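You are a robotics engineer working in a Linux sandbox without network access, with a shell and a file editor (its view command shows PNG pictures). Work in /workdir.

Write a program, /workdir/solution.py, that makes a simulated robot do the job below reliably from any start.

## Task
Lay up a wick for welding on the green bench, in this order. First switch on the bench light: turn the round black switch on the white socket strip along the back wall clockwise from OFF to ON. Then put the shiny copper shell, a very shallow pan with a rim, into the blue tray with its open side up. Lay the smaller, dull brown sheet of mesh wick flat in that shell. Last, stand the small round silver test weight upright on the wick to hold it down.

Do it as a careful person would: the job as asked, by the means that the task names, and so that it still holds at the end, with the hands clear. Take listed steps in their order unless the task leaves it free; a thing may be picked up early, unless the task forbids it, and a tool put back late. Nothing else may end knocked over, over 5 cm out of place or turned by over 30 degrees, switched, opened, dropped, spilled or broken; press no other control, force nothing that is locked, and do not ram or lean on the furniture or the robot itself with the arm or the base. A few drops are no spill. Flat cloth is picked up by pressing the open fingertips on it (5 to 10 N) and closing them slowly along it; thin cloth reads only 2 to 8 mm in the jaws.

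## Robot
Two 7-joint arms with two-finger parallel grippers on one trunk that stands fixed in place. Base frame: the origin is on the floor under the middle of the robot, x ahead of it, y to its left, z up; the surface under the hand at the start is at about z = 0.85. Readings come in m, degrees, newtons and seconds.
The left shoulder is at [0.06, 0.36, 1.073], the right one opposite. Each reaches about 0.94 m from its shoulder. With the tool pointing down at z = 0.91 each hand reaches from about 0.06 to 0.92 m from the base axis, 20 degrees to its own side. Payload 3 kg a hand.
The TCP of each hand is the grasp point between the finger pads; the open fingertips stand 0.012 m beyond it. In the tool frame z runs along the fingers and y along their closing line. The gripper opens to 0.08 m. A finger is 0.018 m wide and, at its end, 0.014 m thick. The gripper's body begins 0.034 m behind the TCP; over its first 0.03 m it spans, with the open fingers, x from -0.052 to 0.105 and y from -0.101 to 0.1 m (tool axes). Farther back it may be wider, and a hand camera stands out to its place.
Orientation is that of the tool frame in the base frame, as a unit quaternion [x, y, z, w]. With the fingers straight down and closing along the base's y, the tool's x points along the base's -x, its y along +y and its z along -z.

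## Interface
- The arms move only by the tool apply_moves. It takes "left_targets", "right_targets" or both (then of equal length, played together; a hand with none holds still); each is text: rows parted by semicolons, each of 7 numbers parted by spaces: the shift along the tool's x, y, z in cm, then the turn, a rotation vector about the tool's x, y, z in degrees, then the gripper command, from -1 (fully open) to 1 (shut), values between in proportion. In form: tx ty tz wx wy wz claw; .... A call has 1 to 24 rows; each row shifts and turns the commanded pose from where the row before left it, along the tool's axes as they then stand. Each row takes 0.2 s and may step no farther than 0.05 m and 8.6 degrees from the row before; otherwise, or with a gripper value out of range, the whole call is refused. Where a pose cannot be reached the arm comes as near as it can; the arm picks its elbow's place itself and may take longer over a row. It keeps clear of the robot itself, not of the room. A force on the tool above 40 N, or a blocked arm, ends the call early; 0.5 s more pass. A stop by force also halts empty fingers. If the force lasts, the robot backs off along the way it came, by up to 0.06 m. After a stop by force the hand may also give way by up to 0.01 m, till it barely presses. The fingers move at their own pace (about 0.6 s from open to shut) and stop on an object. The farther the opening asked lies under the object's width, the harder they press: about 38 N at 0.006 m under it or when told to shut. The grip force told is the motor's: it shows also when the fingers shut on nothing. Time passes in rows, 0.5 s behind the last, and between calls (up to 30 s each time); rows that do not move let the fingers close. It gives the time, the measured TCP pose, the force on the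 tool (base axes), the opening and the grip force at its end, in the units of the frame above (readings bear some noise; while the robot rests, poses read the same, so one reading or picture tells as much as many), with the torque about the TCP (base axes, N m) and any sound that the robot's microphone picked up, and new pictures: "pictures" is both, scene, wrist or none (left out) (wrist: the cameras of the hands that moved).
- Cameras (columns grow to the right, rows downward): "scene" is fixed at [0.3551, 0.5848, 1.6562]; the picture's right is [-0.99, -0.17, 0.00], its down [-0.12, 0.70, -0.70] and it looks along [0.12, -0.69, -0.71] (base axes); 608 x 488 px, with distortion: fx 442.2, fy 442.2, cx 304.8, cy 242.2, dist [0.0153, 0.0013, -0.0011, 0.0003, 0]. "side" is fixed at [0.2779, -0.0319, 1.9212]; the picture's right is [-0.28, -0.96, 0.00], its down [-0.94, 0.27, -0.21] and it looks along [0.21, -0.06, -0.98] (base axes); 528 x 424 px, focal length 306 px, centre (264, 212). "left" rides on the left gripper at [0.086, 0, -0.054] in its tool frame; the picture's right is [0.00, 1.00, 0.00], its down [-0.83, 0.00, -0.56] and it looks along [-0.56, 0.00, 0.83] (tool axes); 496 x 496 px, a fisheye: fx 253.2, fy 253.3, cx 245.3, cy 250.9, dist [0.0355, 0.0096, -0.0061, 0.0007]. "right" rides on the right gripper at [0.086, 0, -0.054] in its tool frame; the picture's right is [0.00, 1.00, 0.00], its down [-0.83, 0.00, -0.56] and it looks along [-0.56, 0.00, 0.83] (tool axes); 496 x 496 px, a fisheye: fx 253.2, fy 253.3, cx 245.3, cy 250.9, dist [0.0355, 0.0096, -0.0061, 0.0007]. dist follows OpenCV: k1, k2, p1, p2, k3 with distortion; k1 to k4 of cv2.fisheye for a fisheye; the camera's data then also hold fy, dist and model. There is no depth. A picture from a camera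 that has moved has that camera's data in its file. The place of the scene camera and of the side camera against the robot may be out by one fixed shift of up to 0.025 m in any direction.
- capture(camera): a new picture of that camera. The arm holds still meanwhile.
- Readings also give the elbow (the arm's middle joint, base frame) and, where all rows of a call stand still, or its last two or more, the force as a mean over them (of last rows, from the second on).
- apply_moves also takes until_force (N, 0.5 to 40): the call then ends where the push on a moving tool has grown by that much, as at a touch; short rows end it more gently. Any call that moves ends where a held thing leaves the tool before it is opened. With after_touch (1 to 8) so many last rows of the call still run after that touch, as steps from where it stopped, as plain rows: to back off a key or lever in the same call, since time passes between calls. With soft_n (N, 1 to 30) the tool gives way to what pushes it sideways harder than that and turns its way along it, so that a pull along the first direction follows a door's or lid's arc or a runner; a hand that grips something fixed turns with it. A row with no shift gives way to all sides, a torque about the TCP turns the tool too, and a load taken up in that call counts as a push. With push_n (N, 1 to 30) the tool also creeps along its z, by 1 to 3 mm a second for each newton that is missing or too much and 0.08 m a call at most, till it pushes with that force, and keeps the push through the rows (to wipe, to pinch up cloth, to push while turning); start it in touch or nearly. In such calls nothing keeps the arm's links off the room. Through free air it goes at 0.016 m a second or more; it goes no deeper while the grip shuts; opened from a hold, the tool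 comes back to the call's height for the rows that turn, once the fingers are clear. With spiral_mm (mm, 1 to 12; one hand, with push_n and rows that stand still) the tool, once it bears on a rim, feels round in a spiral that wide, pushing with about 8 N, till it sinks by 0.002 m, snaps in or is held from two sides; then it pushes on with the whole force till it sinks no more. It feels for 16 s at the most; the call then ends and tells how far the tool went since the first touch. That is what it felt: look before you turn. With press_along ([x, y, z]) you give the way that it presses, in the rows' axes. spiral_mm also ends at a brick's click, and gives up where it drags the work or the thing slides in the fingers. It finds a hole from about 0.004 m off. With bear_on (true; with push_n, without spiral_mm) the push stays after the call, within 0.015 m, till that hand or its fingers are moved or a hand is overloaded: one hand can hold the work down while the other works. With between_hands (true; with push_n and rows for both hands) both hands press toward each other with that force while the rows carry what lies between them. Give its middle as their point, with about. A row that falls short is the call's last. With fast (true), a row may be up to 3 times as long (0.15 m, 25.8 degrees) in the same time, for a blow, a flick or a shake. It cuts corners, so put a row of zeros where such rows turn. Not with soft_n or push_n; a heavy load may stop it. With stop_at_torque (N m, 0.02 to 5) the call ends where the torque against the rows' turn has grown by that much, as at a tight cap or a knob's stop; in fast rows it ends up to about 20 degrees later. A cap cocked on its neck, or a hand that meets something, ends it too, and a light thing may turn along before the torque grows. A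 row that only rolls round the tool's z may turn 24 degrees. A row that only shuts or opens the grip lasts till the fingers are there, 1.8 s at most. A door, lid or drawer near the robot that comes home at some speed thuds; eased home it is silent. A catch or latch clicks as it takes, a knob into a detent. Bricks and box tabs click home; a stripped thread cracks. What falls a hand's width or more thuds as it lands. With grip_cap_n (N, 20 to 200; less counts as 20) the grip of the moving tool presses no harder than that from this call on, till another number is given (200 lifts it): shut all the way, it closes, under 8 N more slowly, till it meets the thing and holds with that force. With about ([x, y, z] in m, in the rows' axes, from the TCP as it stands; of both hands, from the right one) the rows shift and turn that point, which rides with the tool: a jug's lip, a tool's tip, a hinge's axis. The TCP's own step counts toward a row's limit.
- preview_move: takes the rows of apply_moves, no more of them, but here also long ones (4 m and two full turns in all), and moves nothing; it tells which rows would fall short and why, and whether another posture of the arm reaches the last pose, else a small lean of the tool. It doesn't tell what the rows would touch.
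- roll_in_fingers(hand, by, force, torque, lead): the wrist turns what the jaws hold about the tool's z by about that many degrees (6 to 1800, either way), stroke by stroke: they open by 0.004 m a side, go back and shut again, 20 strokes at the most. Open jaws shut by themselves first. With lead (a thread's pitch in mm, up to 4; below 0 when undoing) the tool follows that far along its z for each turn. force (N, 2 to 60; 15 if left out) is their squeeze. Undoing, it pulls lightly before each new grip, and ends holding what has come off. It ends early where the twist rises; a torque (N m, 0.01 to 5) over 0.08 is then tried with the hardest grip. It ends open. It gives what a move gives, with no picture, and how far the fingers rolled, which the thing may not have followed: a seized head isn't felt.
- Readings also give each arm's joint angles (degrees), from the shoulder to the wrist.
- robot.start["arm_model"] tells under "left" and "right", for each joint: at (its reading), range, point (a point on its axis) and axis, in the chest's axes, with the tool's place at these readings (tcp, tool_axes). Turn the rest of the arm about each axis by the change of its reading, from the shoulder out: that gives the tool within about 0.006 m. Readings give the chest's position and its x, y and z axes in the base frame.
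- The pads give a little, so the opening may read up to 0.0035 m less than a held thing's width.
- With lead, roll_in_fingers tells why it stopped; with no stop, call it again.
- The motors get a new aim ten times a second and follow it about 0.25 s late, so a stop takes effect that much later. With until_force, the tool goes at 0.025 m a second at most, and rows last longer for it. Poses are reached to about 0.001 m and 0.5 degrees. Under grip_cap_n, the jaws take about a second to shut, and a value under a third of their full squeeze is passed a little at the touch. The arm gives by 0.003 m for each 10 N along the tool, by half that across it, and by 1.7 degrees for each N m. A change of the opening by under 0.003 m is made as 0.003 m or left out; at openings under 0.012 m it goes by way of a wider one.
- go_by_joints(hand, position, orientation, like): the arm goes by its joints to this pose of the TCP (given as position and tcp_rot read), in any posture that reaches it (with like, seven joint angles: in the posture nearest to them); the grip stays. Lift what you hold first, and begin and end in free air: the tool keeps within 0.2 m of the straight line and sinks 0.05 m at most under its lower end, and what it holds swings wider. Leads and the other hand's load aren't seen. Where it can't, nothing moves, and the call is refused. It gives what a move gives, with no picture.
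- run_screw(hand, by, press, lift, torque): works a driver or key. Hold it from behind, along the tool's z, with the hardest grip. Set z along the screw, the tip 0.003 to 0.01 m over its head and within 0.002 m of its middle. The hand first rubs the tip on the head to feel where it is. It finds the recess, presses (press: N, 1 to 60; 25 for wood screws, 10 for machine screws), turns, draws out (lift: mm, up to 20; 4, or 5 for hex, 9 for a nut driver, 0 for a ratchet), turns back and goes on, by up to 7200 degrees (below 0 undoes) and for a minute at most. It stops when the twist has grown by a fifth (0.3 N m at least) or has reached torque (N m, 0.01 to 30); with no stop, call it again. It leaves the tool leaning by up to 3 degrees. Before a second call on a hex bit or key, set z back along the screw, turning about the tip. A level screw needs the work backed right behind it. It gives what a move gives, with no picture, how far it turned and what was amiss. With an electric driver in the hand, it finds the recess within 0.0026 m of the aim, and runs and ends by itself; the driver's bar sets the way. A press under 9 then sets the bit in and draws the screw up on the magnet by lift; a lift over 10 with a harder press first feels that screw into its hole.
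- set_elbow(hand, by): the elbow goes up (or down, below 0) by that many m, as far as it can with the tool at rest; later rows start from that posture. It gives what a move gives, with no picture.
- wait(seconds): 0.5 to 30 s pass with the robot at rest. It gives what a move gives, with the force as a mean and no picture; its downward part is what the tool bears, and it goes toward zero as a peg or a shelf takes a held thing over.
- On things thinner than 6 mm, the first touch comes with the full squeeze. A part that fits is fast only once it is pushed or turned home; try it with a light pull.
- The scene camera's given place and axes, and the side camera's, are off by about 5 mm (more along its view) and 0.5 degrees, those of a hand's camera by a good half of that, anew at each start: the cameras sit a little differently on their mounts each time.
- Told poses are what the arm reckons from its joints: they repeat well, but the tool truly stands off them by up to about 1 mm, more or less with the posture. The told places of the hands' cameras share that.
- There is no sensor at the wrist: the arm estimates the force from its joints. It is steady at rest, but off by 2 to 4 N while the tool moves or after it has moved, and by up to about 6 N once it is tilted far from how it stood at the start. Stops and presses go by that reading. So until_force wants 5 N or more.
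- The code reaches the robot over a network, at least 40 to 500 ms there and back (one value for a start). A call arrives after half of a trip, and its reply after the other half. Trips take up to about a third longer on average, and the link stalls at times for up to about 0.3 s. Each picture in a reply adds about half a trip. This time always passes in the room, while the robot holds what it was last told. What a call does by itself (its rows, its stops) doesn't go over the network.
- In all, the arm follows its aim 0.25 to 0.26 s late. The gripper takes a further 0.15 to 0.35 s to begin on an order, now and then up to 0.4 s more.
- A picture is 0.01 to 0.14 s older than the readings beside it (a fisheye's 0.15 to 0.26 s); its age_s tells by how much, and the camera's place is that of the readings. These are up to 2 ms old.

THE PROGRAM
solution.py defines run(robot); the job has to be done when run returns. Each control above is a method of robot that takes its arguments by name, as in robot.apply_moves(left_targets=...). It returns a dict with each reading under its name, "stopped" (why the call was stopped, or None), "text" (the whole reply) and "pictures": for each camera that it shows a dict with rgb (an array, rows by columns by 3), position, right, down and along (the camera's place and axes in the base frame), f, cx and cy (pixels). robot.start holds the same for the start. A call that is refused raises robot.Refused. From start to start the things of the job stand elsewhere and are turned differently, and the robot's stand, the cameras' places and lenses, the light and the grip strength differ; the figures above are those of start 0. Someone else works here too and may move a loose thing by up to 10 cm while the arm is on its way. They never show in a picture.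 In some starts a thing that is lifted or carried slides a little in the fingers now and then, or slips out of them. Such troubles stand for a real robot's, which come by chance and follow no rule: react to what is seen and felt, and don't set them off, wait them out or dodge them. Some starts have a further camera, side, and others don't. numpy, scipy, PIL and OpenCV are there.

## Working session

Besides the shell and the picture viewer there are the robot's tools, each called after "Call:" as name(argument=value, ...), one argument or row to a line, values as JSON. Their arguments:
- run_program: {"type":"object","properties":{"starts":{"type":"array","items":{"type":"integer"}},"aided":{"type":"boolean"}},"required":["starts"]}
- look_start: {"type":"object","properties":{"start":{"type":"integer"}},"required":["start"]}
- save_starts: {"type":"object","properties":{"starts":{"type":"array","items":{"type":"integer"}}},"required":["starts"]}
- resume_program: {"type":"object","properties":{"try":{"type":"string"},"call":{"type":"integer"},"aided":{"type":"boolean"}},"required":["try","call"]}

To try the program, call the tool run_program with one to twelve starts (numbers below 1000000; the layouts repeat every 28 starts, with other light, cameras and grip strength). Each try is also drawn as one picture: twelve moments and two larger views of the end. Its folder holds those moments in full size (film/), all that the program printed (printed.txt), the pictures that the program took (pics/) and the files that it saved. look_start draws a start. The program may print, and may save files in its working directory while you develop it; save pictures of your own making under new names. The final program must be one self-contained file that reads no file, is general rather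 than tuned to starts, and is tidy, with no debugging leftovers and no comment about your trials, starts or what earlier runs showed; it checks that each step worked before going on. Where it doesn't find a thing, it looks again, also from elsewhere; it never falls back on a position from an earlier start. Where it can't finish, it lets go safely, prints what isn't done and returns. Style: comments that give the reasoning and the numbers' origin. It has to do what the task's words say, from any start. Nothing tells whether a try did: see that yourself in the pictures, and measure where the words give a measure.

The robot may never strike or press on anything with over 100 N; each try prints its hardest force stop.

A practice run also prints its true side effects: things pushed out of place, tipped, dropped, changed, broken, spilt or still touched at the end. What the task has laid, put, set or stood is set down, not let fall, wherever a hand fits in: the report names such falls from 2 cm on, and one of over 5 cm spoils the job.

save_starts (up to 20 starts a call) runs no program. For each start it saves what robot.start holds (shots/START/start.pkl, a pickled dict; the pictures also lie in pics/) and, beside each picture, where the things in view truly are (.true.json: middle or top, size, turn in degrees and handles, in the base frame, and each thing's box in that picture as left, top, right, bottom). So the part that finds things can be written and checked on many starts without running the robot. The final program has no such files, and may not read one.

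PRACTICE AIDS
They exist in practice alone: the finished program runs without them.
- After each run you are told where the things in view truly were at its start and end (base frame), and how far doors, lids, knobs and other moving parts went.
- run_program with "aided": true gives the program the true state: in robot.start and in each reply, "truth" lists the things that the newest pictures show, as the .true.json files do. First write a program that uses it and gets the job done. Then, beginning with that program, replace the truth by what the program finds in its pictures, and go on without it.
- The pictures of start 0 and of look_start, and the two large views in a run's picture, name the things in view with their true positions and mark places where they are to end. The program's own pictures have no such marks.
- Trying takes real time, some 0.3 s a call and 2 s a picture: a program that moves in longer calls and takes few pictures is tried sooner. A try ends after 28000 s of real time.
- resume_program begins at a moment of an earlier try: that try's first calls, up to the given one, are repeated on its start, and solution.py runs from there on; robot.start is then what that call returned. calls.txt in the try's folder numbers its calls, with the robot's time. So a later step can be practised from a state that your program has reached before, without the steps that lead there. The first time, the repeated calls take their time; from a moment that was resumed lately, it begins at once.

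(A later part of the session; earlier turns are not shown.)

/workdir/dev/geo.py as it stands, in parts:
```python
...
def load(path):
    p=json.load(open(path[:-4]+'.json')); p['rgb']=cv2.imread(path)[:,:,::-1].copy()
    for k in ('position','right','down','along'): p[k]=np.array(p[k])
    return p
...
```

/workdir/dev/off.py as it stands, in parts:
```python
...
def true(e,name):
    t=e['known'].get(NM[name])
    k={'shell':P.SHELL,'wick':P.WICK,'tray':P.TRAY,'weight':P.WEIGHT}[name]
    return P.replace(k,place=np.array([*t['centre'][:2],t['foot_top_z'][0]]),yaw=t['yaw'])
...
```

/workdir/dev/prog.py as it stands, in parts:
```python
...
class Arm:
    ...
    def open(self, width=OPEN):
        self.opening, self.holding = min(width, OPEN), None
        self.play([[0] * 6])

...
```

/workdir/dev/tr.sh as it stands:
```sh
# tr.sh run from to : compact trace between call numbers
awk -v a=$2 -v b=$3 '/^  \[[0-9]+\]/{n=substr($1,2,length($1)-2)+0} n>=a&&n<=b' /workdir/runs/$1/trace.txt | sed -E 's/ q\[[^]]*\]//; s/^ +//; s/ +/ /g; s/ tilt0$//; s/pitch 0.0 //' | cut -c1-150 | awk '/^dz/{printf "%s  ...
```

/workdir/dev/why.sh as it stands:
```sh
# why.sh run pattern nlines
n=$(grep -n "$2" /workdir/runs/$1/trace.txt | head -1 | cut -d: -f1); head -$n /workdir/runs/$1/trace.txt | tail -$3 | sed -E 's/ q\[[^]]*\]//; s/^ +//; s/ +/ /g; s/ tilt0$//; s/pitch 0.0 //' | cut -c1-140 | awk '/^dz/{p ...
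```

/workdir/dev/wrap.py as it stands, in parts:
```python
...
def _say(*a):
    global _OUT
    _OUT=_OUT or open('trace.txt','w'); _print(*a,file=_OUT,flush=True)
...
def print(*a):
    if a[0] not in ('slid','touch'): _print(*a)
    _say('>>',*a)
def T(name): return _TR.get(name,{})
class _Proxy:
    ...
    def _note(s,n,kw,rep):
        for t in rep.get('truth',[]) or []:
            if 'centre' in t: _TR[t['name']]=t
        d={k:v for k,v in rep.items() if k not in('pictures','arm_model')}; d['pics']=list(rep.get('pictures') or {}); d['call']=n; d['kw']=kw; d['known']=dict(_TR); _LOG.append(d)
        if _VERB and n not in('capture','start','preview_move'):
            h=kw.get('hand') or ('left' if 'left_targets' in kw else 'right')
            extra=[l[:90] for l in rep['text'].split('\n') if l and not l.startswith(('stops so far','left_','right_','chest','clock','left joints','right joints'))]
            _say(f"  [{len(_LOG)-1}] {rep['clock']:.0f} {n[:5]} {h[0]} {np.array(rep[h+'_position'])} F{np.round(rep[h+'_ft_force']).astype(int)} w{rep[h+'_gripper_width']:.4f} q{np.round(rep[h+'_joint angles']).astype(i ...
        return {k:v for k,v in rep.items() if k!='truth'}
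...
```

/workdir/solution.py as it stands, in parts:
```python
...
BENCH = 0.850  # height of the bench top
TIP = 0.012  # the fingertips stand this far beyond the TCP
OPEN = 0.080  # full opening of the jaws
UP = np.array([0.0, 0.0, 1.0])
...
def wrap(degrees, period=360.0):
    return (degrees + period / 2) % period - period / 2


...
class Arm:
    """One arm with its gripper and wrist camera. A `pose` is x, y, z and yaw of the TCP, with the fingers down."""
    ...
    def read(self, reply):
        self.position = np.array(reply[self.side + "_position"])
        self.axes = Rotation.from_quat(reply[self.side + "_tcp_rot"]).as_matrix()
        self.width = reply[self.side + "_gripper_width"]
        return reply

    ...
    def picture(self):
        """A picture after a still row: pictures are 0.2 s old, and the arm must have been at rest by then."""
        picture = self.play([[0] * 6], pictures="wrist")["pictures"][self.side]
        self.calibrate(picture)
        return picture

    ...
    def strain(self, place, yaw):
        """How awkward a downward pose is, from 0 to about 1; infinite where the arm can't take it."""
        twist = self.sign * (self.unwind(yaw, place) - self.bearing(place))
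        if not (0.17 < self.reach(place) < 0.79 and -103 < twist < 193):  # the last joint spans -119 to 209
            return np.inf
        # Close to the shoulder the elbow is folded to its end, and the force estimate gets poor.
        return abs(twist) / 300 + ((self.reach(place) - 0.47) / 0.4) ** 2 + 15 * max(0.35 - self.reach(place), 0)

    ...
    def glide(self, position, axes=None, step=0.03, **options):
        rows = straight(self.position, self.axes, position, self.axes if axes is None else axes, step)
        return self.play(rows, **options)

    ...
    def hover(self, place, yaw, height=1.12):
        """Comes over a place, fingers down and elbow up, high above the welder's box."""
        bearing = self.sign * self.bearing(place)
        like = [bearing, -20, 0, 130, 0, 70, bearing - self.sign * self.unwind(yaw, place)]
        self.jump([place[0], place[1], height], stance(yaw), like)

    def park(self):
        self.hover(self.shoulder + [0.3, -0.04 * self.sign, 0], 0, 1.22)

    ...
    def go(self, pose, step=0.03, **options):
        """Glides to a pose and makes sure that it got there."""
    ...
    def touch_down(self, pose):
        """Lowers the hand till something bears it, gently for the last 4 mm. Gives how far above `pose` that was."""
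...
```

Call:
run_program(
  starts=[1,3,4,11,13,14,15,16],
  aided=true,
)

```text
start 1: the program ran to its end; ended at 220 s after 137 calls; force stops 3, the hardest at 40 N; side effects: none; picture: runs/015_start1/film.png
truly, at the start (base frame, m): wick bench light switch middle [0.929, -0.02, 1.05], turned to 0.0 degrees (shut 0.0, open 90.0); clean shell middle [0.302, -0.047, 0.852], turned -10.0 degrees; wick tray top [0.457, -0.005, 0.854], turned 95.0 degrees; mesh wick middle [0.315, -0.151, 0.851], turned -42.0 degrees; test weight middle [0.257, 0.145, 0.872], turned -120.0 degrees; spot welder ram middle [0.635, -0.45, 1.049], slid to -0.0 (shut 0.0, open 0.04); spot welder lever middle [0.673, -0.501, 1.172], turned to -0.0 degrees (shut 0.0, open 75.0); spot welder power switch middle [0.548, -0.22, 0.91], turned to 0.0 degrees (shut 0.0, open 90.0); mesh roll middle [0.76, 0.12, 1.6], turned -91.0 degrees; wick tray middle [0.457, -0.005, 0.864], turned 95.0 degrees
truly, at the end (base frame, m): wick bench light switch middle [0.929, -0.02, 1.05], turned to 90.0 degrees (shut 0.0, open 90.0); clean shell middle [0.457, -0.005, 0.856], turned 5.0 degrees; wick tray top [0.457, -0.006, 0.854], turned 95.0 degrees; mesh wick middle [0.315, -0.151, 0.851], turned -42.0 degrees; test weight middle [0.457, -0.004, 0.879], turned -115.0 degrees; wick tray middle [0.457, -0.006, 0.864], turned 95.0 degrees; spot welder power switch middle [0.548, -0.22, 0.91], turned to 0.0 degrees (shut 0.0, open 90.0)
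truly, parts that move: wick bench light switch turns from 0 (shut) to 90 (open) degrees: 0 at the start, 0 to 90 on the way, 90 at the end; spot welder ram slides from 0 (shut) to 40 (open) mm: -0 at the start, -0 to -0 on the way, -0 at the end; spot welder lever turns from 0 (shut) to 75 (open) degrees: -0 at the start, -0 to -0 on the way, -0 at the end; spot welder power switch turns from 0 (shut) to 90 (open) degrees: 0 at the start, 0 to 0 on the way, 0 at the end; wick bench shells drawer slides from 0 (shut) to 384 (open) mm: 0 at the start, 0 to 0 on the way, 0 at the end; wick bench powder drawer slides from 0 (shut) to 384 (open) mm: 0 at the start, 0 to 0 on the way, 0 at the end
With the shell: the jaws closed to 77 mm, not on the shell
With the wick: the jaws closed to 64 mm, not on the wick
With the wick: the wick slipped out of the fingers

start 3: the program ran to its end; ended at 282 s after 169 calls; force stops 0; side effects: none; picture: runs/015_start3/film.png
truly, at the start (base frame, m): wick bench light switch middle [0.929, 0.03, 1.05], turned to 0.0 degrees (shut 0.0, open 90.0); clean shell middle [0.272, -0.128, 0.852], turned -73.0 degrees; wick tray top [0.505, 0.053, 0.854], turned -169.0 degrees; mesh wick middle [0.398, 0.278, 0.851], turned -86.0 degrees; test weight middle [0.266, 0.095, 0.872], turned -140.0 degrees; spot welder lever middle [0.673, -0.451, 1.172], turned to -0.0 degrees (shut 0.0, open 75.0); spot welder ram middle [0.635, -0.4, 1.049], slid to -0.0 (shut 0.0, open 0.04); spot welder power switch middle [0.548, -0.17, 0.91], turned to 0.0 degrees (shut 0.0, open 90.0)
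truly, at the end (base frame, m): wick bench light switch middle [0.929, 0.03, 1.05], turned to 90.0 degrees (shut 0.0, open 90.0); clean shell middle [0.484, 0.061, 0.856], turned -79.0 degrees; wick tray top [0.506, 0.053, 0.854], turned -169.0 degrees; mesh wick middle [0.448, 0.154, 0.866], turned -79.0 degrees; test weight middle [0.266, 0.095, 0.872], turned -140.0 degrees; spot welder power switch middle [0.548, -0.17, 0.91], turned to 0.0 degrees (shut 0.0, open 90.0); wick tray middle [0.506, 0.053, 0.864], turned -169.0 degrees; spot welder ram middle [0.635, -0.4, 1.049], slid to -0.0 (shut 0.0, open 0.04); spot welder lever middle [0.673, -0.451, 1.172], turned to -0.0 degrees (shut 0.0, open 75.0)
truly, parts that move: wick bench light switch turns from 0 (shut) to 90 (open) degrees: 0 at the start, 0 to 90 on the way, 90 at the end; spot welder lever turns from 0 (shut) to 75 (open) degrees: -0 at the start, -0 to -0 on the way, -0 at the end; spot welder ram slides from 0 (shut) to 40 (open) mm: -0 at the start, -0 to -0 on the way, -0 at the end; spot welder power switch turns from 0 (shut) to 90 (open) degrees: 0 at the start, 0 to 0 on the way, 0 at the end; wick bench shells drawer slides from 0 (shut) to 384 (open) mm: 0 at the start, 0 to 0 on the way, 0 at the end; wick bench powder drawer slides from 0 (shut) to 384 (open) mm: 0 at the start, 0 to 0 on the way, 0 at the end
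With the wick: the wick slipped out of the fingers
With the wick: the wick isn't where it was seen
With the wick: the wick isn't where it was seen
With the wick: the wick isn't where it was seen
With the wick: the wick isn't where it was seen
With the wick: the wick isn't where it was seen
With the wick: the wick isn't where it was seen
Not done: the wick could not be placed

start 4: the program ran to its end; ended at 167 s after 91 calls; force stops 1, the hardest at 40 N; side effects: none; picture: runs/015_start4/film.png
truly, at the start (base frame, m): wick bench light switch middle [0.929, 0.03, 1.05], turned to 0.0 degrees (shut 0.0, open 90.0); clean shell middle [0.427, -0.253, 0.852], turned 73.0 degrees; wick tray top [0.501, 0.073, 0.854], turned -65.0 degrees; mesh wick middle [0.28, 0.131, 0.851], turned -72.0 degrees; test weight middle [0.473, 0.249, 0.872], turned 20.0 degrees; spot welder lever middle [0.674, -0.451, 1.172], turned to -0.0 degrees (shut 0.0, open 75.0); spot welder ram middle [0.635, -0.4, 1.049], slid to -0.0 (shut 0.0, open 0.04); spot welder power switch middle [0.548, -0.17, 0.91], turned to 0.0 degrees (shut 0.0, open 90.0); mesh roll middle [0.76, -0.041, 1.6], turned -87.0 degrees; wick tray middle [0.501, 0.073, 0.864], turned -65.0 degrees; mesh roll middle [0.76, 0.066, 1.6], turned -90.0 degrees
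truly, at the end (base frame, m): wick bench light switch middle [0.929, 0.03, 1.05], turned to 90.0 degrees (shut 0.0, open 90.0); clean shell middle [0.501, 0.072, 0.856], turned 25.0 degrees; wick tray top [0.501, 0.074, 0.854], turned -65.0 degrees; mesh wick middle [0.281, 0.131, 0.851], turned -72.0 degrees; test weight middle [0.502, 0.071, 0.879], turned 15.0 degrees; wick tray middle [0.501, 0.074, 0.864], turned -65.0 degrees; spot welder power switch middle [0.548, -0.17, 0.91], turned to 0.0 degrees (shut 0.0, open 90.0); spot welder lever middle [0.674, -0.451, 1.172], turned to -0.0 degrees (shut 0.0, open 75.0); spot welder ram middle [0.635, -0.4, 1.049], slid to -0.0 (shut 0.0, open 0.04)
truly, parts that move: wick bench light switch turns from 0 (shut) to 90 (open) degrees: 0 at the start, 0 to 90 on the way, 90 at the end; spot welder lever turns from 0 (shut) to 75 (open) degrees: -0 at the start, -0 to -0 on the way, -0 at the end; spot welder ram slides from 0 (shut) to 40 (open) mm: -0 at the start, -0 to -0 on the way, -0 at the end; spot welder power switch turns from 0 (shut) to 90 (open) degrees: 0 at the start, 0 to 0 on the way, 0 at the end
With the wick: the wick slipped out of the fingers

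start 11: the program ran to its end; ended at 229 s after 123 calls; force stops 0; side effects: none; picture: runs/015_start11/film.png
truly, at the start (base frame, m): wick bench light switch middle [0.929, -0.02, 1.05], turned to 0.0 degrees (shut 0.0, open 90.0); clean shell middle [0.445, -0.198, 0.852], turned -95.0 degrees; wick tray top [0.433, 0.182, 0.854], turned 29.0 degrees; mesh wick middle [0.266, -0.158, 0.851], turned 174.0 degrees; test weight middle [0.357, -0.026, 0.872], turned -123.0 degrees; spot welder ram middle [0.635, -0.45, 1.049], slid to -0.0 (shut 0.0, open 0.04); spot welder lever middle [0.673, -0.501, 1.172], turned to -0.0 degrees (shut 0.0, open 75.0); spot welder power switch middle [0.548, -0.22, 0.91], turned to 0.0 degrees (shut 0.0, open 90.0); wick tray middle [0.433, 0.182, 0.864], turned 29.0 degrees
truly, at the end (base frame, m): wick bench light switch middle [0.929, -0.02, 1.05], turned to 90.0 degrees (shut 0.0, open 90.0); clean shell middle [0.434, 0.182, 0.856], turned -61.0 degrees; wick tray top [0.434, 0.183, 0.854], turned 29.0 degrees; mesh wick middle [0.434, 0.181, 0.858], turned 121.0 degrees; test weight middle [0.434, 0.18, 0.881], turned -143.0 degrees; wick tray middle [0.434, 0.183, 0.864], turned 29.0 degrees; spot welder ram middle [0.635, -0.45, 1.049], slid to -0.0 (shut 0.0, open 0.04); spot welder lever middle [0.673, -0.501, 1.172], turned to -0.0 degrees (shut 0.0, open 75.0); spot welder power switch middle [0.548, -0.22, 0.91], turned to 0.0 degrees (shut 0.0, open 90.0)
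truly, parts that move: wick bench light switch turns from 0 (shut) to 90 (open) degrees: 0 at the start, 0 to 90 on the way, 90 at the end; spot welder ram slides from 0 (shut) to 40 (open) mm: -0 at the start, -0 to -0 on the way, -0 at the end; spot welder lever turns from 0 (shut) to 75 (open) degrees: -0 at the start, -0 to -0 on the way, -0 at the end; spot welder power switch turns from 0 (shut) to 90 (open) degrees: 0 at the start, 0 to 0 on the way, 0 at the end; wick bench shells drawer slides from 0 (shut) to 384 (open) mm: 0 at the start, 0 to 0 on the way, 0 at the end
With the wick: the wick slipped out of the fingers
With the weight: the weight slipped out of the fingers

start 13: the program ran to its end; ended at 289 s after 196 calls; force stops 3, the hardest at 40 N; side effects: none; picture: runs/015_start13/film.png
truly, at the start (base frame, m): wick bench light switch middle [0.929, -0.07, 1.05], turned to 0.0 degrees (shut 0.0, open 90.0); clean shell middle [0.431, -0.046, 0.852], turned -173.0 degrees; wick tray top [0.489, 0.166, 0.854], turned 89.0 degrees; mesh wick middle [0.409, -0.184, 0.851], turned -103.0 degrees; test weight middle [0.497, 0.023, 0.872], turned 18.0 degrees; spot welder power switch middle [0.548, -0.27, 0.91], turned to 0.0 degrees (shut 0.0, open 90.0); spot welder ram middle [0.635, -0.5, 1.049], slid to -0.0 (shut 0.0, open 0.04); spot welder lever middle [0.674, -0.551, 1.172], turned to -0.0 degrees (shut 0.0, open 75.0); wick tray middle [0.489, 0.166, 0.864], turned 89.0 degrees; powder can middle [0.764, -0.249, 1.574], turned -88.0 degrees
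truly, at the end (base frame, m): wick bench light switch middle [0.929, -0.07, 1.05], turned to 90.0 degrees (shut 0.0, open 90.0); clean shell middle [0.489, 0.166, 0.856], turned 179.0 degrees; wick tray top [0.489, 0.166, 0.854], turned 89.0 degrees; mesh wick middle [0.325, 0.147, 0.851], turned -164.0 degrees; test weight middle [0.497, 0.023, 0.872], turned 18.0 degrees; wick tray middle [0.489, 0.166, 0.864], turned 89.0 degrees; spot welder ram middle [0.635, -0.5, 1.049], slid to -0.0 (shut 0.0, open 0.04); spot welder lever middle [0.674, -0.551, 1.172], turned to -0.0 degrees (shut 0.0, open 75.0); spot welder power switch middle [0.548, -0.27, 0.91], turned to 0.0 degrees (shut 0.0, open 90.0)
truly, parts that move: wick bench light switch turns from 0 (shut) to 90 (open) degrees: 0 at the start, 0 to 90 on the way, 90 at the end; spot welder power switch turns from 0 (shut) to 90 (open) degrees: 0 at the start, 0 to 0 on the way, 0 at the end; spot welder ram slides from 0 (shut) to 40 (open) mm: -0 at the start, -0 to -0 on the way, -0 at the end; spot welder lever turns from 0 (shut) to 75 (open) degrees: -0 at the start, -0 to -0 on the way, -0 at the end; wick bench shells drawer slides from 0 (shut) to 384 (open) mm: 0 at the start, 0 to 0 on the way, 0 at the end
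With the shell: the shell slipped out of the fingers
With the shell: the jaws closed to 74 mm, not on the shell
With the wick: the jaws closed to 44 mm, not on the wick
With the wick: the wick slipped out of the fingers
With the wick: the wick slipped out of the fingers
With the wick: the wick slipped out of the fingers
With the wick: the wick slipped out of the fingers
Not done: the wick could not be placed

start 14: the program ran to its end; ended at 228 s after 126 calls; force stops 0; side effects: none; picture: runs/015_start14/film.png
truly, at the start (base frame, m): wick bench light switch middle [0.929, -0.07, 1.05], turned to 0.0 degrees (shut 0.0, open 90.0); clean shell middle [0.463, -0.381, 0.852], turned 10.0 degrees; wick tray top [0.465, 0.123, 0.854], turned -106.0 degrees; mesh wick middle [0.285, -0.134, 0.851], turned 90.0 degrees; test weight middle [0.434, -0.07, 0.872], turned 177.0 degrees; spot welder ram middle [0.635, -0.5, 1.049], slid to -0.0 (shut 0.0, open 0.04); spot welder lever middle [0.673, -0.551, 1.172], turned to -0.0 degrees (shut 0.0, open 75.0); spot welder power switch middle [0.548, -0.27, 0.91], turned to 0.0 degrees (shut 0.0, open 90.0); mesh roll middle [0.76, 0.07, 1.6], turned -91.0 degrees; wick tray middle [0.465, 0.123, 0.864], turned -106.0 degrees; mesh roll middle [0.76, -0.034, 1.6], turned -90.0 degrees
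truly, at the end (base frame, m): wick bench light switch middle [0.929, -0.07, 1.05], turned to 90.0 degrees (shut 0.0, open 90.0); clean shell middle [0.463, -0.381, 0.852], turned 10.0 degrees; wick tray top [0.465, 0.123, 0.854], turned -106.0 degrees; mesh wick middle [0.285, -0.134, 0.851], turned 90.0 degrees; test weight middle [0.434, -0.07, 0.872], turned 177.0 degrees; spot welder power switch middle [0.548, -0.27, 0.91], turned to 0.0 degrees (shut 0.0, open 90.0); spot welder ram middle [0.635, -0.5, 1.049], slid to -0.0 (shut 0.0, open 0.04); spot welder lever middle [0.673, -0.551, 1.172], turned to -0.0 degrees (shut 0.0, open 75.0); contact thermometer middle [0.375, 0.714, 0.862], turned 70.0 degrees
truly, parts that move: wick bench light switch turns from 0 (shut) to 90 (open) degrees: 0 at the start, 0 to 90 on the way, 90 at the end; spot welder ram slides from 0 (shut) to 40 (open) mm: -0 at the start, -0 to -0 on the way, -0 at the end; spot welder lever turns from 0 (shut) to 75 (open) degrees: -0 at the start, -0 to -0 on the way, -0 at the end; spot welder power switch turns from 0 (shut) to 90 (open) degrees: 0 at the start, 0 to 0 on the way, 0 at the end
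With the shell: no clear way across the bench
With the shell: no clear way across the bench
With the shell: no clear way across the bench
With the shell: no clear way across the bench
With the shell: no clear way across the bench
With the shell: no clear way across the bench
With the shell: no clear way across the bench
With the shell: no clear way across the bench
Not done: the shell could not be placed

start 15: the program ran to its end; ended at 74 s after 46 calls; force stops 0; side effects: none; picture: runs/015_start15/film.png
truly, at the start (base frame, m): wick bench light switch middle [0.929, -0.02, 1.05], turned to 0.0 degrees (shut 0.0, open 90.0); clean shell middle [0.277, -0.155, 0.852], turned 100.0 degrees; wick tray top [0.487, 0.16, 0.854], turned 167.0 degrees; mesh wick middle [0.329, -0.054, 0.851], turned 44.0 degrees; test weight middle [0.323, 0.024, 0.872], turned 168.0 degrees; spot welder lever middle [0.673, -0.501, 1.172], turned to -0.0 degrees (shut 0.0, open 75.0); spot welder ram middle [0.635, -0.45, 1.049], slid to -0.0 (shut 0.0, open 0.04); spot welder power switch middle [0.548, -0.22, 0.91], turned to 0.0 degrees (shut 0.0, open 90.0); wick tray middle [0.487, 0.16, 0.864], turned 167.0 degrees
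truly, at the end (base frame, m): wick bench light switch middle [0.929, -0.02, 1.05], turned to 90.0 degrees (shut 0.0, open 90.0); clean shell middle [0.314, -0.246, 0.852], turned 103.0 degrees; wick tray top [0.487, 0.16, 0.854], turned 167.0 degrees; mesh wick middle [0.329, -0.054, 0.851], turned 44.0 degrees; test weight middle [0.323, 0.024, 0.872], turned 168.0 degrees; spot welder power switch middle [0.548, -0.22, 0.91], turned to 0.0 degrees (shut 0.0, open 90.0); spot welder ram middle [0.635, -0.45, 1.049], slid to -0.0 (shut 0.0, open 0.04); spot welder lever middle [0.673, -0.501, 1.172], turned to -0.0 degrees (shut 0.0, open 75.0)
truly, parts that move: wick bench light switch turns from 0 (shut) to 90 (open) degrees: 0 at the start, 0 to 90 on the way, 90 at the end; spot welder lever turns from 0 (shut) to 75 (open) degrees: -0 at the start, -0 to -0 on the way, -0 at the end; spot welder ram slides from 0 (shut) to 40 (open) mm: -0 at the start, -0 to -0 on the way, -0 at the end; spot welder power switch turns from 0 (shut) to 90 (open) degrees: 0 at the start, 0 to 0 on the way, 0 at the end; wick bench shells drawer slides from 0 (shut) to 384 (open) mm: 0 at the start, 0 to 0 on the way, 0 at the end
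With the shell: the left arm can't get there: it found no way there; nothing moved
With the shell: the left arm can't get there: it found no way there; nothing moved
Not done: the left hand didn't get where it was sent: None

start 16: the program ran to its end; ended at 438 s after 295 calls; force stops 2, the hardest at 40 N; side effects: none; picture: runs/015_start16/film.png
truly, at the start (base frame, m): wick bench light switch middle [0.929, -0.02, 1.05], turned to 0.0 degrees (shut 0.0, open 90.0); clean shell middle [0.434, -0.219, 0.852], turned -64.0 degrees; wick tray top [0.44, 0.011, 0.854], turned 108.0 degrees; mesh wick middle [0.271, 0.063, 0.851], turned 60.0 degrees; test weight middle [0.321, 0.2, 0.872], turned 84.0 degrees; spot welder ram middle [0.635, -0.45, 1.049], slid to -0.0 (shut 0.0, open 0.04); spot welder lever middle [0.674, -0.501, 1.172], turned to -0.0 degrees (shut 0.0, open 75.0); spot welder power switch middle [0.548, -0.22, 0.91], turned to 0.0 degrees (shut 0.0, open 90.0); wick tray middle [0.44, 0.011, 0.864], turned 108.0 degrees; powder can middle [0.764, -0.199, 1.574], turned -88.0 degrees
truly, at the end (base frame, m): wick bench light switch middle [0.929, -0.02, 1.05], turned to 90.0 degrees (shut 0.0, open 90.0); clean shell middle [0.439, 0.013, 0.856], turned -73.0 degrees; wick tray top [0.44, 0.011, 0.854], turned 108.0 degrees; mesh wick middle [0.44, 0.014, 0.858], turned 108.0 degrees; test weight middle [0.321, 0.2, 0.872], turned 84.0 degrees; wick tray middle [0.44, 0.011, 0.864], turned 108.0 degrees; wick bench shells drawer middle [0.437, 0.024, 0.638], slid to 0.0 (shut 0.0, open 0.384)
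truly, parts that move: wick bench light switch turns from 0 (shut) to 90 (open) degrees: 0 at the start, 0 to 90 on the way, 90 at the end; spot welder ram slides from 0 (shut) to 40 (open) mm: -0 at the start, -0 to -0 on the way, -0 at the end; spot welder lever turns from 0 (shut) to 75 (open) degrees: -0 at the start, -0 to -0 on the way, -0 at the end; spot welder power switch turns from 0 (shut) to 90 (open) degrees: 0 at the start, 0 to 0 on the way, 0 at the end; wick bench shells drawer slides from 0 (shut) to 384 (open) mm: 0 at the start, 0 to 0 on the way, 0 at the end; wick bench powder drawer slides from 0 (shut) to 384 (open) mm: 0 at the start, 0 to 0 on the way, 0 at the end
With the wick: the wick isn't lying in the jaws as it should
With the wick: the wick isn't lying in the jaws as it should
With the wick: the jaws closed to 65 mm, not on the wick
With the weight: the weight couldn't be got between the fingers
With the weight: the weight couldn't be got between the fingers
With the weight: the weight couldn't be got between the fingers
Not done: the weight could not be placed
```

```bash
cd /workdir; sed -i 's/stops so far.*//' runs/015_*/trace.txt; sed -i "s/('stops so far'/('stops so far','pictures'/" dev/wrap.py; sh dev/tr.sh 015_start1 30 48 | grep -v "^fit\|tray" | cut -c1-150; echo ...; sh dev/why.sh 015_start1 "closed to 64" 14;  echo ...; sh dev/why.sh 015_start1 "wick slipped" 10
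```

```text
[30] 59 go_by r [ 0.3598 -0.4004 1.2204] F[ 1 2 -2] w0.0800
[31] 62 go_by l [ 0.2921 -0.045 1.1208] F[1 0 0] w0.0800
[32] 64 apply l [ 0.2922 -0.0453 0.9621] F[0 0 2] w0.0800
[33] 65 apply l [ 0.2923 -0.0454 0.961 ] F[0 0 1] w0.0800
find shell 0.96 [ 0.3009 -0.0467 0.85 ] 169.4 err [-1.1 0.3] z0.0 y-0.6
[34] 66 apply l [ 0.2909 -0.0453 0.9611] F[1 0 1] w0.0800
[35] 67 apply l [ 0.2915 -0.0448 0.9023] F[0 1 0] w0.0800
[36] 68 apply l [ 0.2914 -0.0449 0.9023] F[0 1 0] w0.0800
find shell 0.81 [0.3124 0.0055 0.85 ] 166.6 err [-0.6 0.5] z0.0 y-0.4
[37] 69 apply l [ 0.2914 -0.0445 0.9616] F[ 1 -1 0] w0.0800
[38] 71 apply l [ 0.2903 -0.0443 1.0997] F[1 0 0] w0.0800
[39] 71 go_by r [ 0.3601 -0.4 1.22 ] F[-1 0 0] w0.0800
[40] 72 go_by l [0.3128 0.0055 1.1198] F[ 1 -1 0] w0.0800
[41] 74 apply l [0.3126 0.0055 0.9622] F[-1 0 1] w0.0800
[42] 75 apply l [0.3126 0.0054 0.9622] F[-1 0 1] w0.0800
find shell 0.94 [0.3118 0.006 0.85 ] 166.3 err [-1.2 1. ] z0.0 y-0.7
[43] 77 apply l [0.312 0.0065 0.9018] F[0 0 0] w0.0800
[44] 77 apply l [0.312 0.0066 0.902 ] F[1 0 0] w0.0800
find shell 0.96 [0.3119 0.0058 0.85 ] 166.3 err [-1.1 0.8] z0.0 y-0.7
[45] 80 apply l [0.3115 0.0058 0.8702] F[1 0 1] w0.0800
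[46] 80 apply l [0.3115 0.0057 0.8702] F[1 0 1] w0.0800
find shell 0.95 [0.3123 0.0057 0.85 ] 166.5 err [-0.7 0.7] z0.0 y-0.5
[47] 83 apply l [0.3128 0.0054 0.8626] F[ 0 -1 1] w0.0800 stopped in row 11 (left hand): the force on the tool changed by as much as was asked; the 
[48] 84 apply l [0.3128 0.0054 0.8626] F[ 0 -1 1] w0.0800
find shell 0.90 [0.3124 0.0058 0.85 ] 166.5 err [-0.6 0.8] z0.0 y-0.5
...
[87] 142 apply l [ 0.3139 -0.1501 0.8697] F[0 0 1] w0.0702
fit wick air0 [1. 1. 1. 1.] err [0. 0.3] z0.0 y-0.1
find wick 0.97 [ 0.315 -0.1507 0.85 ] 137.9 err [0. 0.3] z0.0 y-0.1
[88] 143 apply l [ 0.3154 -0.1503 0.8701] F[ 0 -1 1] w0.0702
[89] 146 apply l [ 0.3153 -0.1511 0.8622] F[0 0 1] w0.0702 stopped in row 11 (left hand): the force on the tool changed by as much as was as
[90] 147 apply l [ 0.3153 -0.1511 0.8622] F[0 0 1] w0.0702
fit wick air0 [1. 1. 1. 1.] err [-0.3 0.2] z0.0 y0.0
find wick 0.95 [ 0.3147 -0.1508 0.85 ] 138.0 err [-0.3 0.2] z0.0 y0.0
[91] 148 apply l [ 0.3153 -0.1513 0.8622] F[0 1 4] w0.0702
[92] 149 apply l [ 0.3155 -0.1513 0.8622] F[-1 -1 0] w0.0642 stopped in row 1 (left hand): the force on the tool passed its limit at 40 N (t
[93] 151 apply l [ 0.3154 -0.1514 0.8622] F[-1 0 0] w0.0672
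[94] 152 apply l [ 0.3158 -0.1514 0.8827] F[-1 0 0] w0.0672
[95] 154 apply l [ 0.315 -0.1513 0.9347] F[ 1 -1 0] w0.0800
>> With the wick: the jaws closed to 64 mm, not on the wick
...
[109] 175 apply r [ 0.3152 -0.1502 0.8625] F[1 0 3] w0.0699
fit wick air0 [1. 1. 1. 1.] err [0.2 0.5] z0.0 y0.3
find wick 0.95 [ 0.3152 -0.1505 0.85 ] 138.3 err [0.2 0.5] z0.0 y0.3
[110] 176 apply r [ 0.3152 -0.1501 0.8623] F[1 0 5] w0.0701
[111] 178 apply r [ 0.3147 -0.1511 0.8627] F[-1 -1 2] w0.0578 stopped in row 1 (right hand): the force on the tool passed its limit at 40 N 
[112] 181 apply r [ 0.4568 -0.0046 0.9011] F[-1 0 -2] w0.0445
[113] 182 apply r [ 0.4567 -0.0048 0.901 ] F[ 0 1 -1] w0.0666
[114] 184 apply r [ 0.4566 -0.0038 0.921 ] F[ 1 0 -2] w0.0666
[115] 185 apply r [ 0.4565 -0.0045 0.9349] F[-1 0 -1] w0.0800
>> With the wick: the wick slipped out of the fingers
```

```bash
cd /workdir && cat > dev/t29.py <<'E'
import pickle,glob,sys,numpy as np
for run in sorted(glob.glob('/workdir/runs/'+sys.argv[1])):
    L=pickle.load(open(run+'/log.pkl','rb'))
    for i,e in enumerate(L):
        if e['call']=='apply_moves' and 'grip_cap_n' in e['kw']:
            h='left' if 'left_targets' in e['kw'] else 'right'
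            if e[h+'_position'][2]>0.868: continue
            b=L[i-1]; print(run[-11:],i,h[0],'reach',round(np.hypot(e[h+'_position'][0]-.06,abs(e[h+'_position'][1]-(.36 if h=='left' else -.36))),2),'z',L[i-2][h+'_position'][2],b[h+'_position'][2],e[h+'_position'][2],'Fz',L[i-2][h+'_ft_force'][2],b[h+'_ft_force'][2],e[h+'_ft_force'],'w',b[h+'_gripper_width'],e[h+'_gripper_width'],'STOP' if e['stopped'] else '')
E
python3 dev/t29.py '01[125]_*'; python3 -c "
import pickle; L=pickle.load(open('runs/015_start1/log.pkl','rb')); print(L[92]['stopped']); print(L[89]['stopped'])"
```

```text
/011_start0 43 r reach 0.37 z 0.8619 0.8619 0.8619 Fz 1.5 0.9 [0.4, -0.8, 0.5] w 0.0799 0.0692 
/011_start0 78 l reach 0.31 z 0.8621 0.8621 0.8623 Fz -2.2 -1.7 [0.7, 0.7, -1.4] w 0.0699 0.0551 
/011_start1 43 l reach 0.47 z 0.8623 0.8623 0.8623 Fz 0.8 0.7 [0.8, -0.1, 0.5] w 0.0796 0.0692 
/011_start1 73 l reach 0.57 z 0.8624 0.8624 0.8625 Fz 0.9 0.7 [0.5, -0.1, 0.7] w 0.0699 0.0551 
011_start10 53 r reach 0.39 z 0.8625 0.8625 0.8625 Fz -0.7 -0.6 [-0.1, -0.3, -0.6] w 0.08 0.069 
011_start10 95 l reach 0.6 z 0.8624 0.8624 0.8625 Fz 0.5 0.4 [0.7, -1.5, 0.2] w 0.0699 0.0551 
012_start11 52 r reach 0.39 z 0.8624 0.8624 0.8627 Fz -0.1 -0.2 [-2.2, 1.1, 0.3] w 0.0798 0.0692 
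012_start11 79 l reach 0.52 z 0.8625 0.8626 0.8626 Fz 2.3 2.2 [-1.0, 1.3, 1.7] w 0.0798 0.069 
/012_start2 42 r reach 0.4 z 0.8622 0.8622 0.8621 Fz 1.2 1.2 [3.2, -1.6, 0.5] w 0.08 0.0692 
/012_start3 42 l reach 0.53 z 0.8623 0.8623 0.8623 Fz 1.2 1.3 [1.0, 0.4, 0.8] w 0.0799 0.0691 
/012_start3 64 l reach 0.53 z 0.8623 0.8624 0.8624 Fz 2.2 1.8 [-0.6, 1.0, 1.7] w 0.0799 0.0691 
/012_start4 42 r reach 0.38 z 0.8623 0.8624 0.8624 Fz -0.3 -0.7 [-0.8, 2.7, -0.6] w 0.08 0.0692 
/012_start4 69 r reach 0.39 z 0.8622 0.8622 0.8622 Fz 0.6 0.6 [-0.1, 1.2, 0.1] w 0.08 0.0692 
/012_start4 101 r reach 0.54 z 0.8624 0.8624 0.8632 Fz 1.1 0.9 [-1.6, 1.6, 4.0] w 0.0699 0.0437 
/012_start5 42 r reach 0.29 z 0.8626 0.8625 0.8625 Fz -0.7 -0.5 [0.8, 0.1, -0.7] w 0.08 0.069 
/012_start5 90 r reach 0.54 z 0.8624 0.8624 0.8624 Fz 1.7 1.7 [1.7, 0.4, 1.3] w 0.0702 0.055 
/012_start8 42 l reach 0.65 z 0.8621 0.8621 0.8621 Fz 0.8 0.6 [-0.7, 1.1, 0.7] w 0.08 0.0691 
/012_start8 83 l reach 0.42 z 0.8624 0.8624 0.8625 Fz 1.4 1.4 [-1.9, 1.4, 0.5] w 0.0704 0.0552 
/015_start1 50 l reach 0.44 z 0.8626 0.8624 0.8627 Fz 0.8 6.0 [-0.1, -0.5, 0.3] w 0.08 0.077 STOP
/015_start1 68 r reach 0.45 z 0.8625 0.8623 0.8622 Fz 1.3 5.3 [-0.2, -0.4, 4.8] w 0.0798 0.0692 
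/015_start1 92 l reach 0.57 z 0.8622 0.8622 0.8622 Fz 0.7 3.5 [-0.9, -0.6, 0.5] w 0.0702 0.0642 STOP
/015_start1 111 r reach 0.33 z 0.8625 0.8623 0.8627 Fz 2.8 5.4 [-0.7, -1.2, 1.8] w 0.0701 0.0578 STOP
015_start11 54 l reach 0.63 z 0.8622 0.8622 0.8622 Fz 0.4 2.3 [0.5, 1.5, 4.7] w 0.0796 0.069 
015_start11 77 l reach 0.56 z 0.8625 0.8624 0.8625 Fz 1.8 4.1 [-0.2, 0.8, 6.1] w 0.07 0.0552 
015_start13 42 l reach 0.55 z 0.8624 0.8623 0.8624 Fz 0.2 2.4 [-1.0, 1.8, 4.9] w 0.0799 0.0691 
015_start13 69 l reach 0.45 z 0.8626 0.8624 0.8625 Fz 0.6 3.1 [0.3, 2.5, 2.7] w 0.0799 0.0739 STOP
015_start13 87 r reach 0.44 z 0.8624 0.8624 0.8626 Fz -0.4 1.5 [0.0, 0.1, 5.7] w 0.0799 0.0691 
015_start13 110 l reach 0.65 z 0.8628 0.8626 0.8636 Fz -0.4 2.8 [1.2, 1.5, 0.0] w 0.0698 0.0439 STOP
015_start13 130 r reach 0.4 z 0.8624 0.8624 0.8624 Fz 2.0 4.7 [0.4, -0.5, 5.9] w 0.0701 0.055 
015_start13 151 l reach 0.38 z 0.8626 0.8624 0.8624 Fz 0.7 3.3 [-0.3, 1.0, 3.4] w 0.0698 0.055 
015_start13 170 l reach 0.34 z 0.8625 0.8624 0.8624 Fz -0.5 1.9 [0.0, 1.7, 5.2] w 0.0698 0.055 
015_start13 190 l reach 0.34 z 0.8625 0.8625 0.8624 Fz -0.6 2.2 [-1.3, 1.3, -1.1] w 0.0698 0.055 STOP
015_start16 41 l reach 0.67 z 0.8629 0.8628 0.8627 Fz 2.3 4.0 [0.5, -0.1, 2.4] w 0.0797 0.0691 
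015_start16 63 r reach 0.47 z 0.8622 0.8622 0.8622 Fz -0.8 1.3 [-0.2, -1.4, 5.2] w 0.0701 0.0552 
015_start16 86 r reach 0.47 z 0.8623 0.8622 0.8622 Fz 1.4 3.6 [1.1, -1.8, 3.8] w 0.0701 0.0552 
015_start16 108 r reach 0.47 z 0.8627 0.8625 0.8624 Fz 0.7 2.8 [-1.1, -3.2, 1.6] w 0.0698 0.0648 STOP
015_start16 128 l reach 0.36 z 0.8629 0.8628 0.8627 Fz 1.2 5.8 [1.7, -0.1, -1.4] w 0.0696 0.0557 STOP
/015_start3 43 l reach 0.53 z 0.8625 0.8624 0.8624 Fz 0.3 2.1 [-1.7, 0.5, 5.0] w 0.0799 0.0691 
/015_start3 65 l reach 0.35 z 0.8623 0.8623 0.8622 Fz 0.8 3.7 [-1.6, 0.3, 7.0] w 0.0698 0.0551 
/015_start4 42 r reach 0.38 z 0.8623 0.8621 0.862 Fz -0.2 2.2 [-2.2, -0.4, 6.2] w 0.08 0.0692 
/015_start4 64 r reach 0.54 z 0.8623 0.8622 0.8622 Fz 1.6 3.3 [0.2, 0.4, 0.7] w 0.0705 0.0564 STOP
stopped in row 1 (left hand): the force on the tool passed its limit at 40 N (the readings are from after the stop); the commanded pose is now the measured one
stopped in row 11 (left hand): the force on the tool changed by as much as was asked; the commanded pose now lies on the row's line, as far along as the tool got
```

```bash
cd /workdir && cat > dev/x_grip2.py <<'E'

def run(robot):
    import random
    arms=[Arm(robot,'left'),Arm(robot,'right')]
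    for a in arms: a.hover([0.38,-a.sign*0.2],0); a.picture()
    t=T('mesh wick'); p=np.array(t['centre']); p[2]=BENCH+TIP
    _,arm,yaw=min(((a.strain(p,y),a,y) for a in arms for y in (t['yaw'],t['yaw']+180)),key=lambda w:w[0])
    arms[arm is arms[0]].park(); arm.hover(p,yaw); arm.opening=0.07
    res={}
    def steps(ws,**kw):
        lines=[f"0 0 0 0 0 0 {1-2*w/OPEN:.4f}" for w in ws]
        arm.opening=ws[-1]
        return arm.read(robot.apply_moves(**{arm.side+'_targets':'; '.join(lines)},**kw))
    for n in range(42):
        arm.opening=0.07
        arm.go(np.append(p+[0,0,0.012],yaw))
        if n%3==0:
            arm.picture(); t=T('mesh wick'); p[:2]=t['centre'][:2]; yaw+=wrap(t['yaw']-yaw,180)
        pose=np.append(p+np.append(np.random.randn(2)*0.0007,0),yaw+np.random.randn()*0.7)
        arm.touch_down(pose); z0=arm.position[2]
        m='ABCDEFG'[n%7]
        if m in 'BF': arm.glide(arm.position-0.0015*UP)
        if m=='D': arm.glide(arm.position-0.0007*UP)
        slow=[0.067,0.064,0.061,0.058,0.055,0.052]
        if m=='A': r=steps([0.044],grip_cap_n=20)
        if m in 'BCD': r=steps(slow,grip_cap_n=20)
        if m=='E': r=steps(slow,grip_cap_n=20,push_n=5)
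        if m=='F': r=steps([0.067,0.064,0.061,0.0575,0.0545],grip_cap_n=200)
        if m=='G': r=steps([0.054],grip_cap_n=200)
        w=arm.width; f=r[arm.side+'_gripper_force']; z1=arm.position[2]
        arm.glide(arm.position+0.006*UP,step=0.003)
        res.setdefault(m,[]).append(f"{w*1000:.1f}/{arm.width*1000:.1f}/{f:.0f}/{(z1-z0)*1000:.1f}"+('STOP' if r['stopped'] else ''))
        arm.glide(arm.position-0.005*UP,step=0.003); arm.open(0.07)
    for m in res: _say('RES',m,*res[m])
E
cat src/[a-y]_*.py dev/x_grip2.py dev/wrap.py > solution.py; python3 - <<'E'
import json,glob
for s in range(28):
    d=json.load(open(glob.glob(f'/workdir/shots/{s}/pics/*side.true.json')[0])) if glob.glob(f'/workdir/shots/{s}/pics/*side.true.json') else None
    if s==0: print([t for t in (d if isinstance(d,list) else d['things']) if 'wick' in t['name'] and 'mesh' in t['name']])
E
```

```text
[{'name': 'mesh wick', 'centre': [0.272, 0.112, 0.851], 'size': [0.076, 0.056, 0.001], 'yaw': 158.0, 'tilt': 0, 'foot_top_z': [0.85, 0.851], 'box': [213, 282, 232, 307]}]
```

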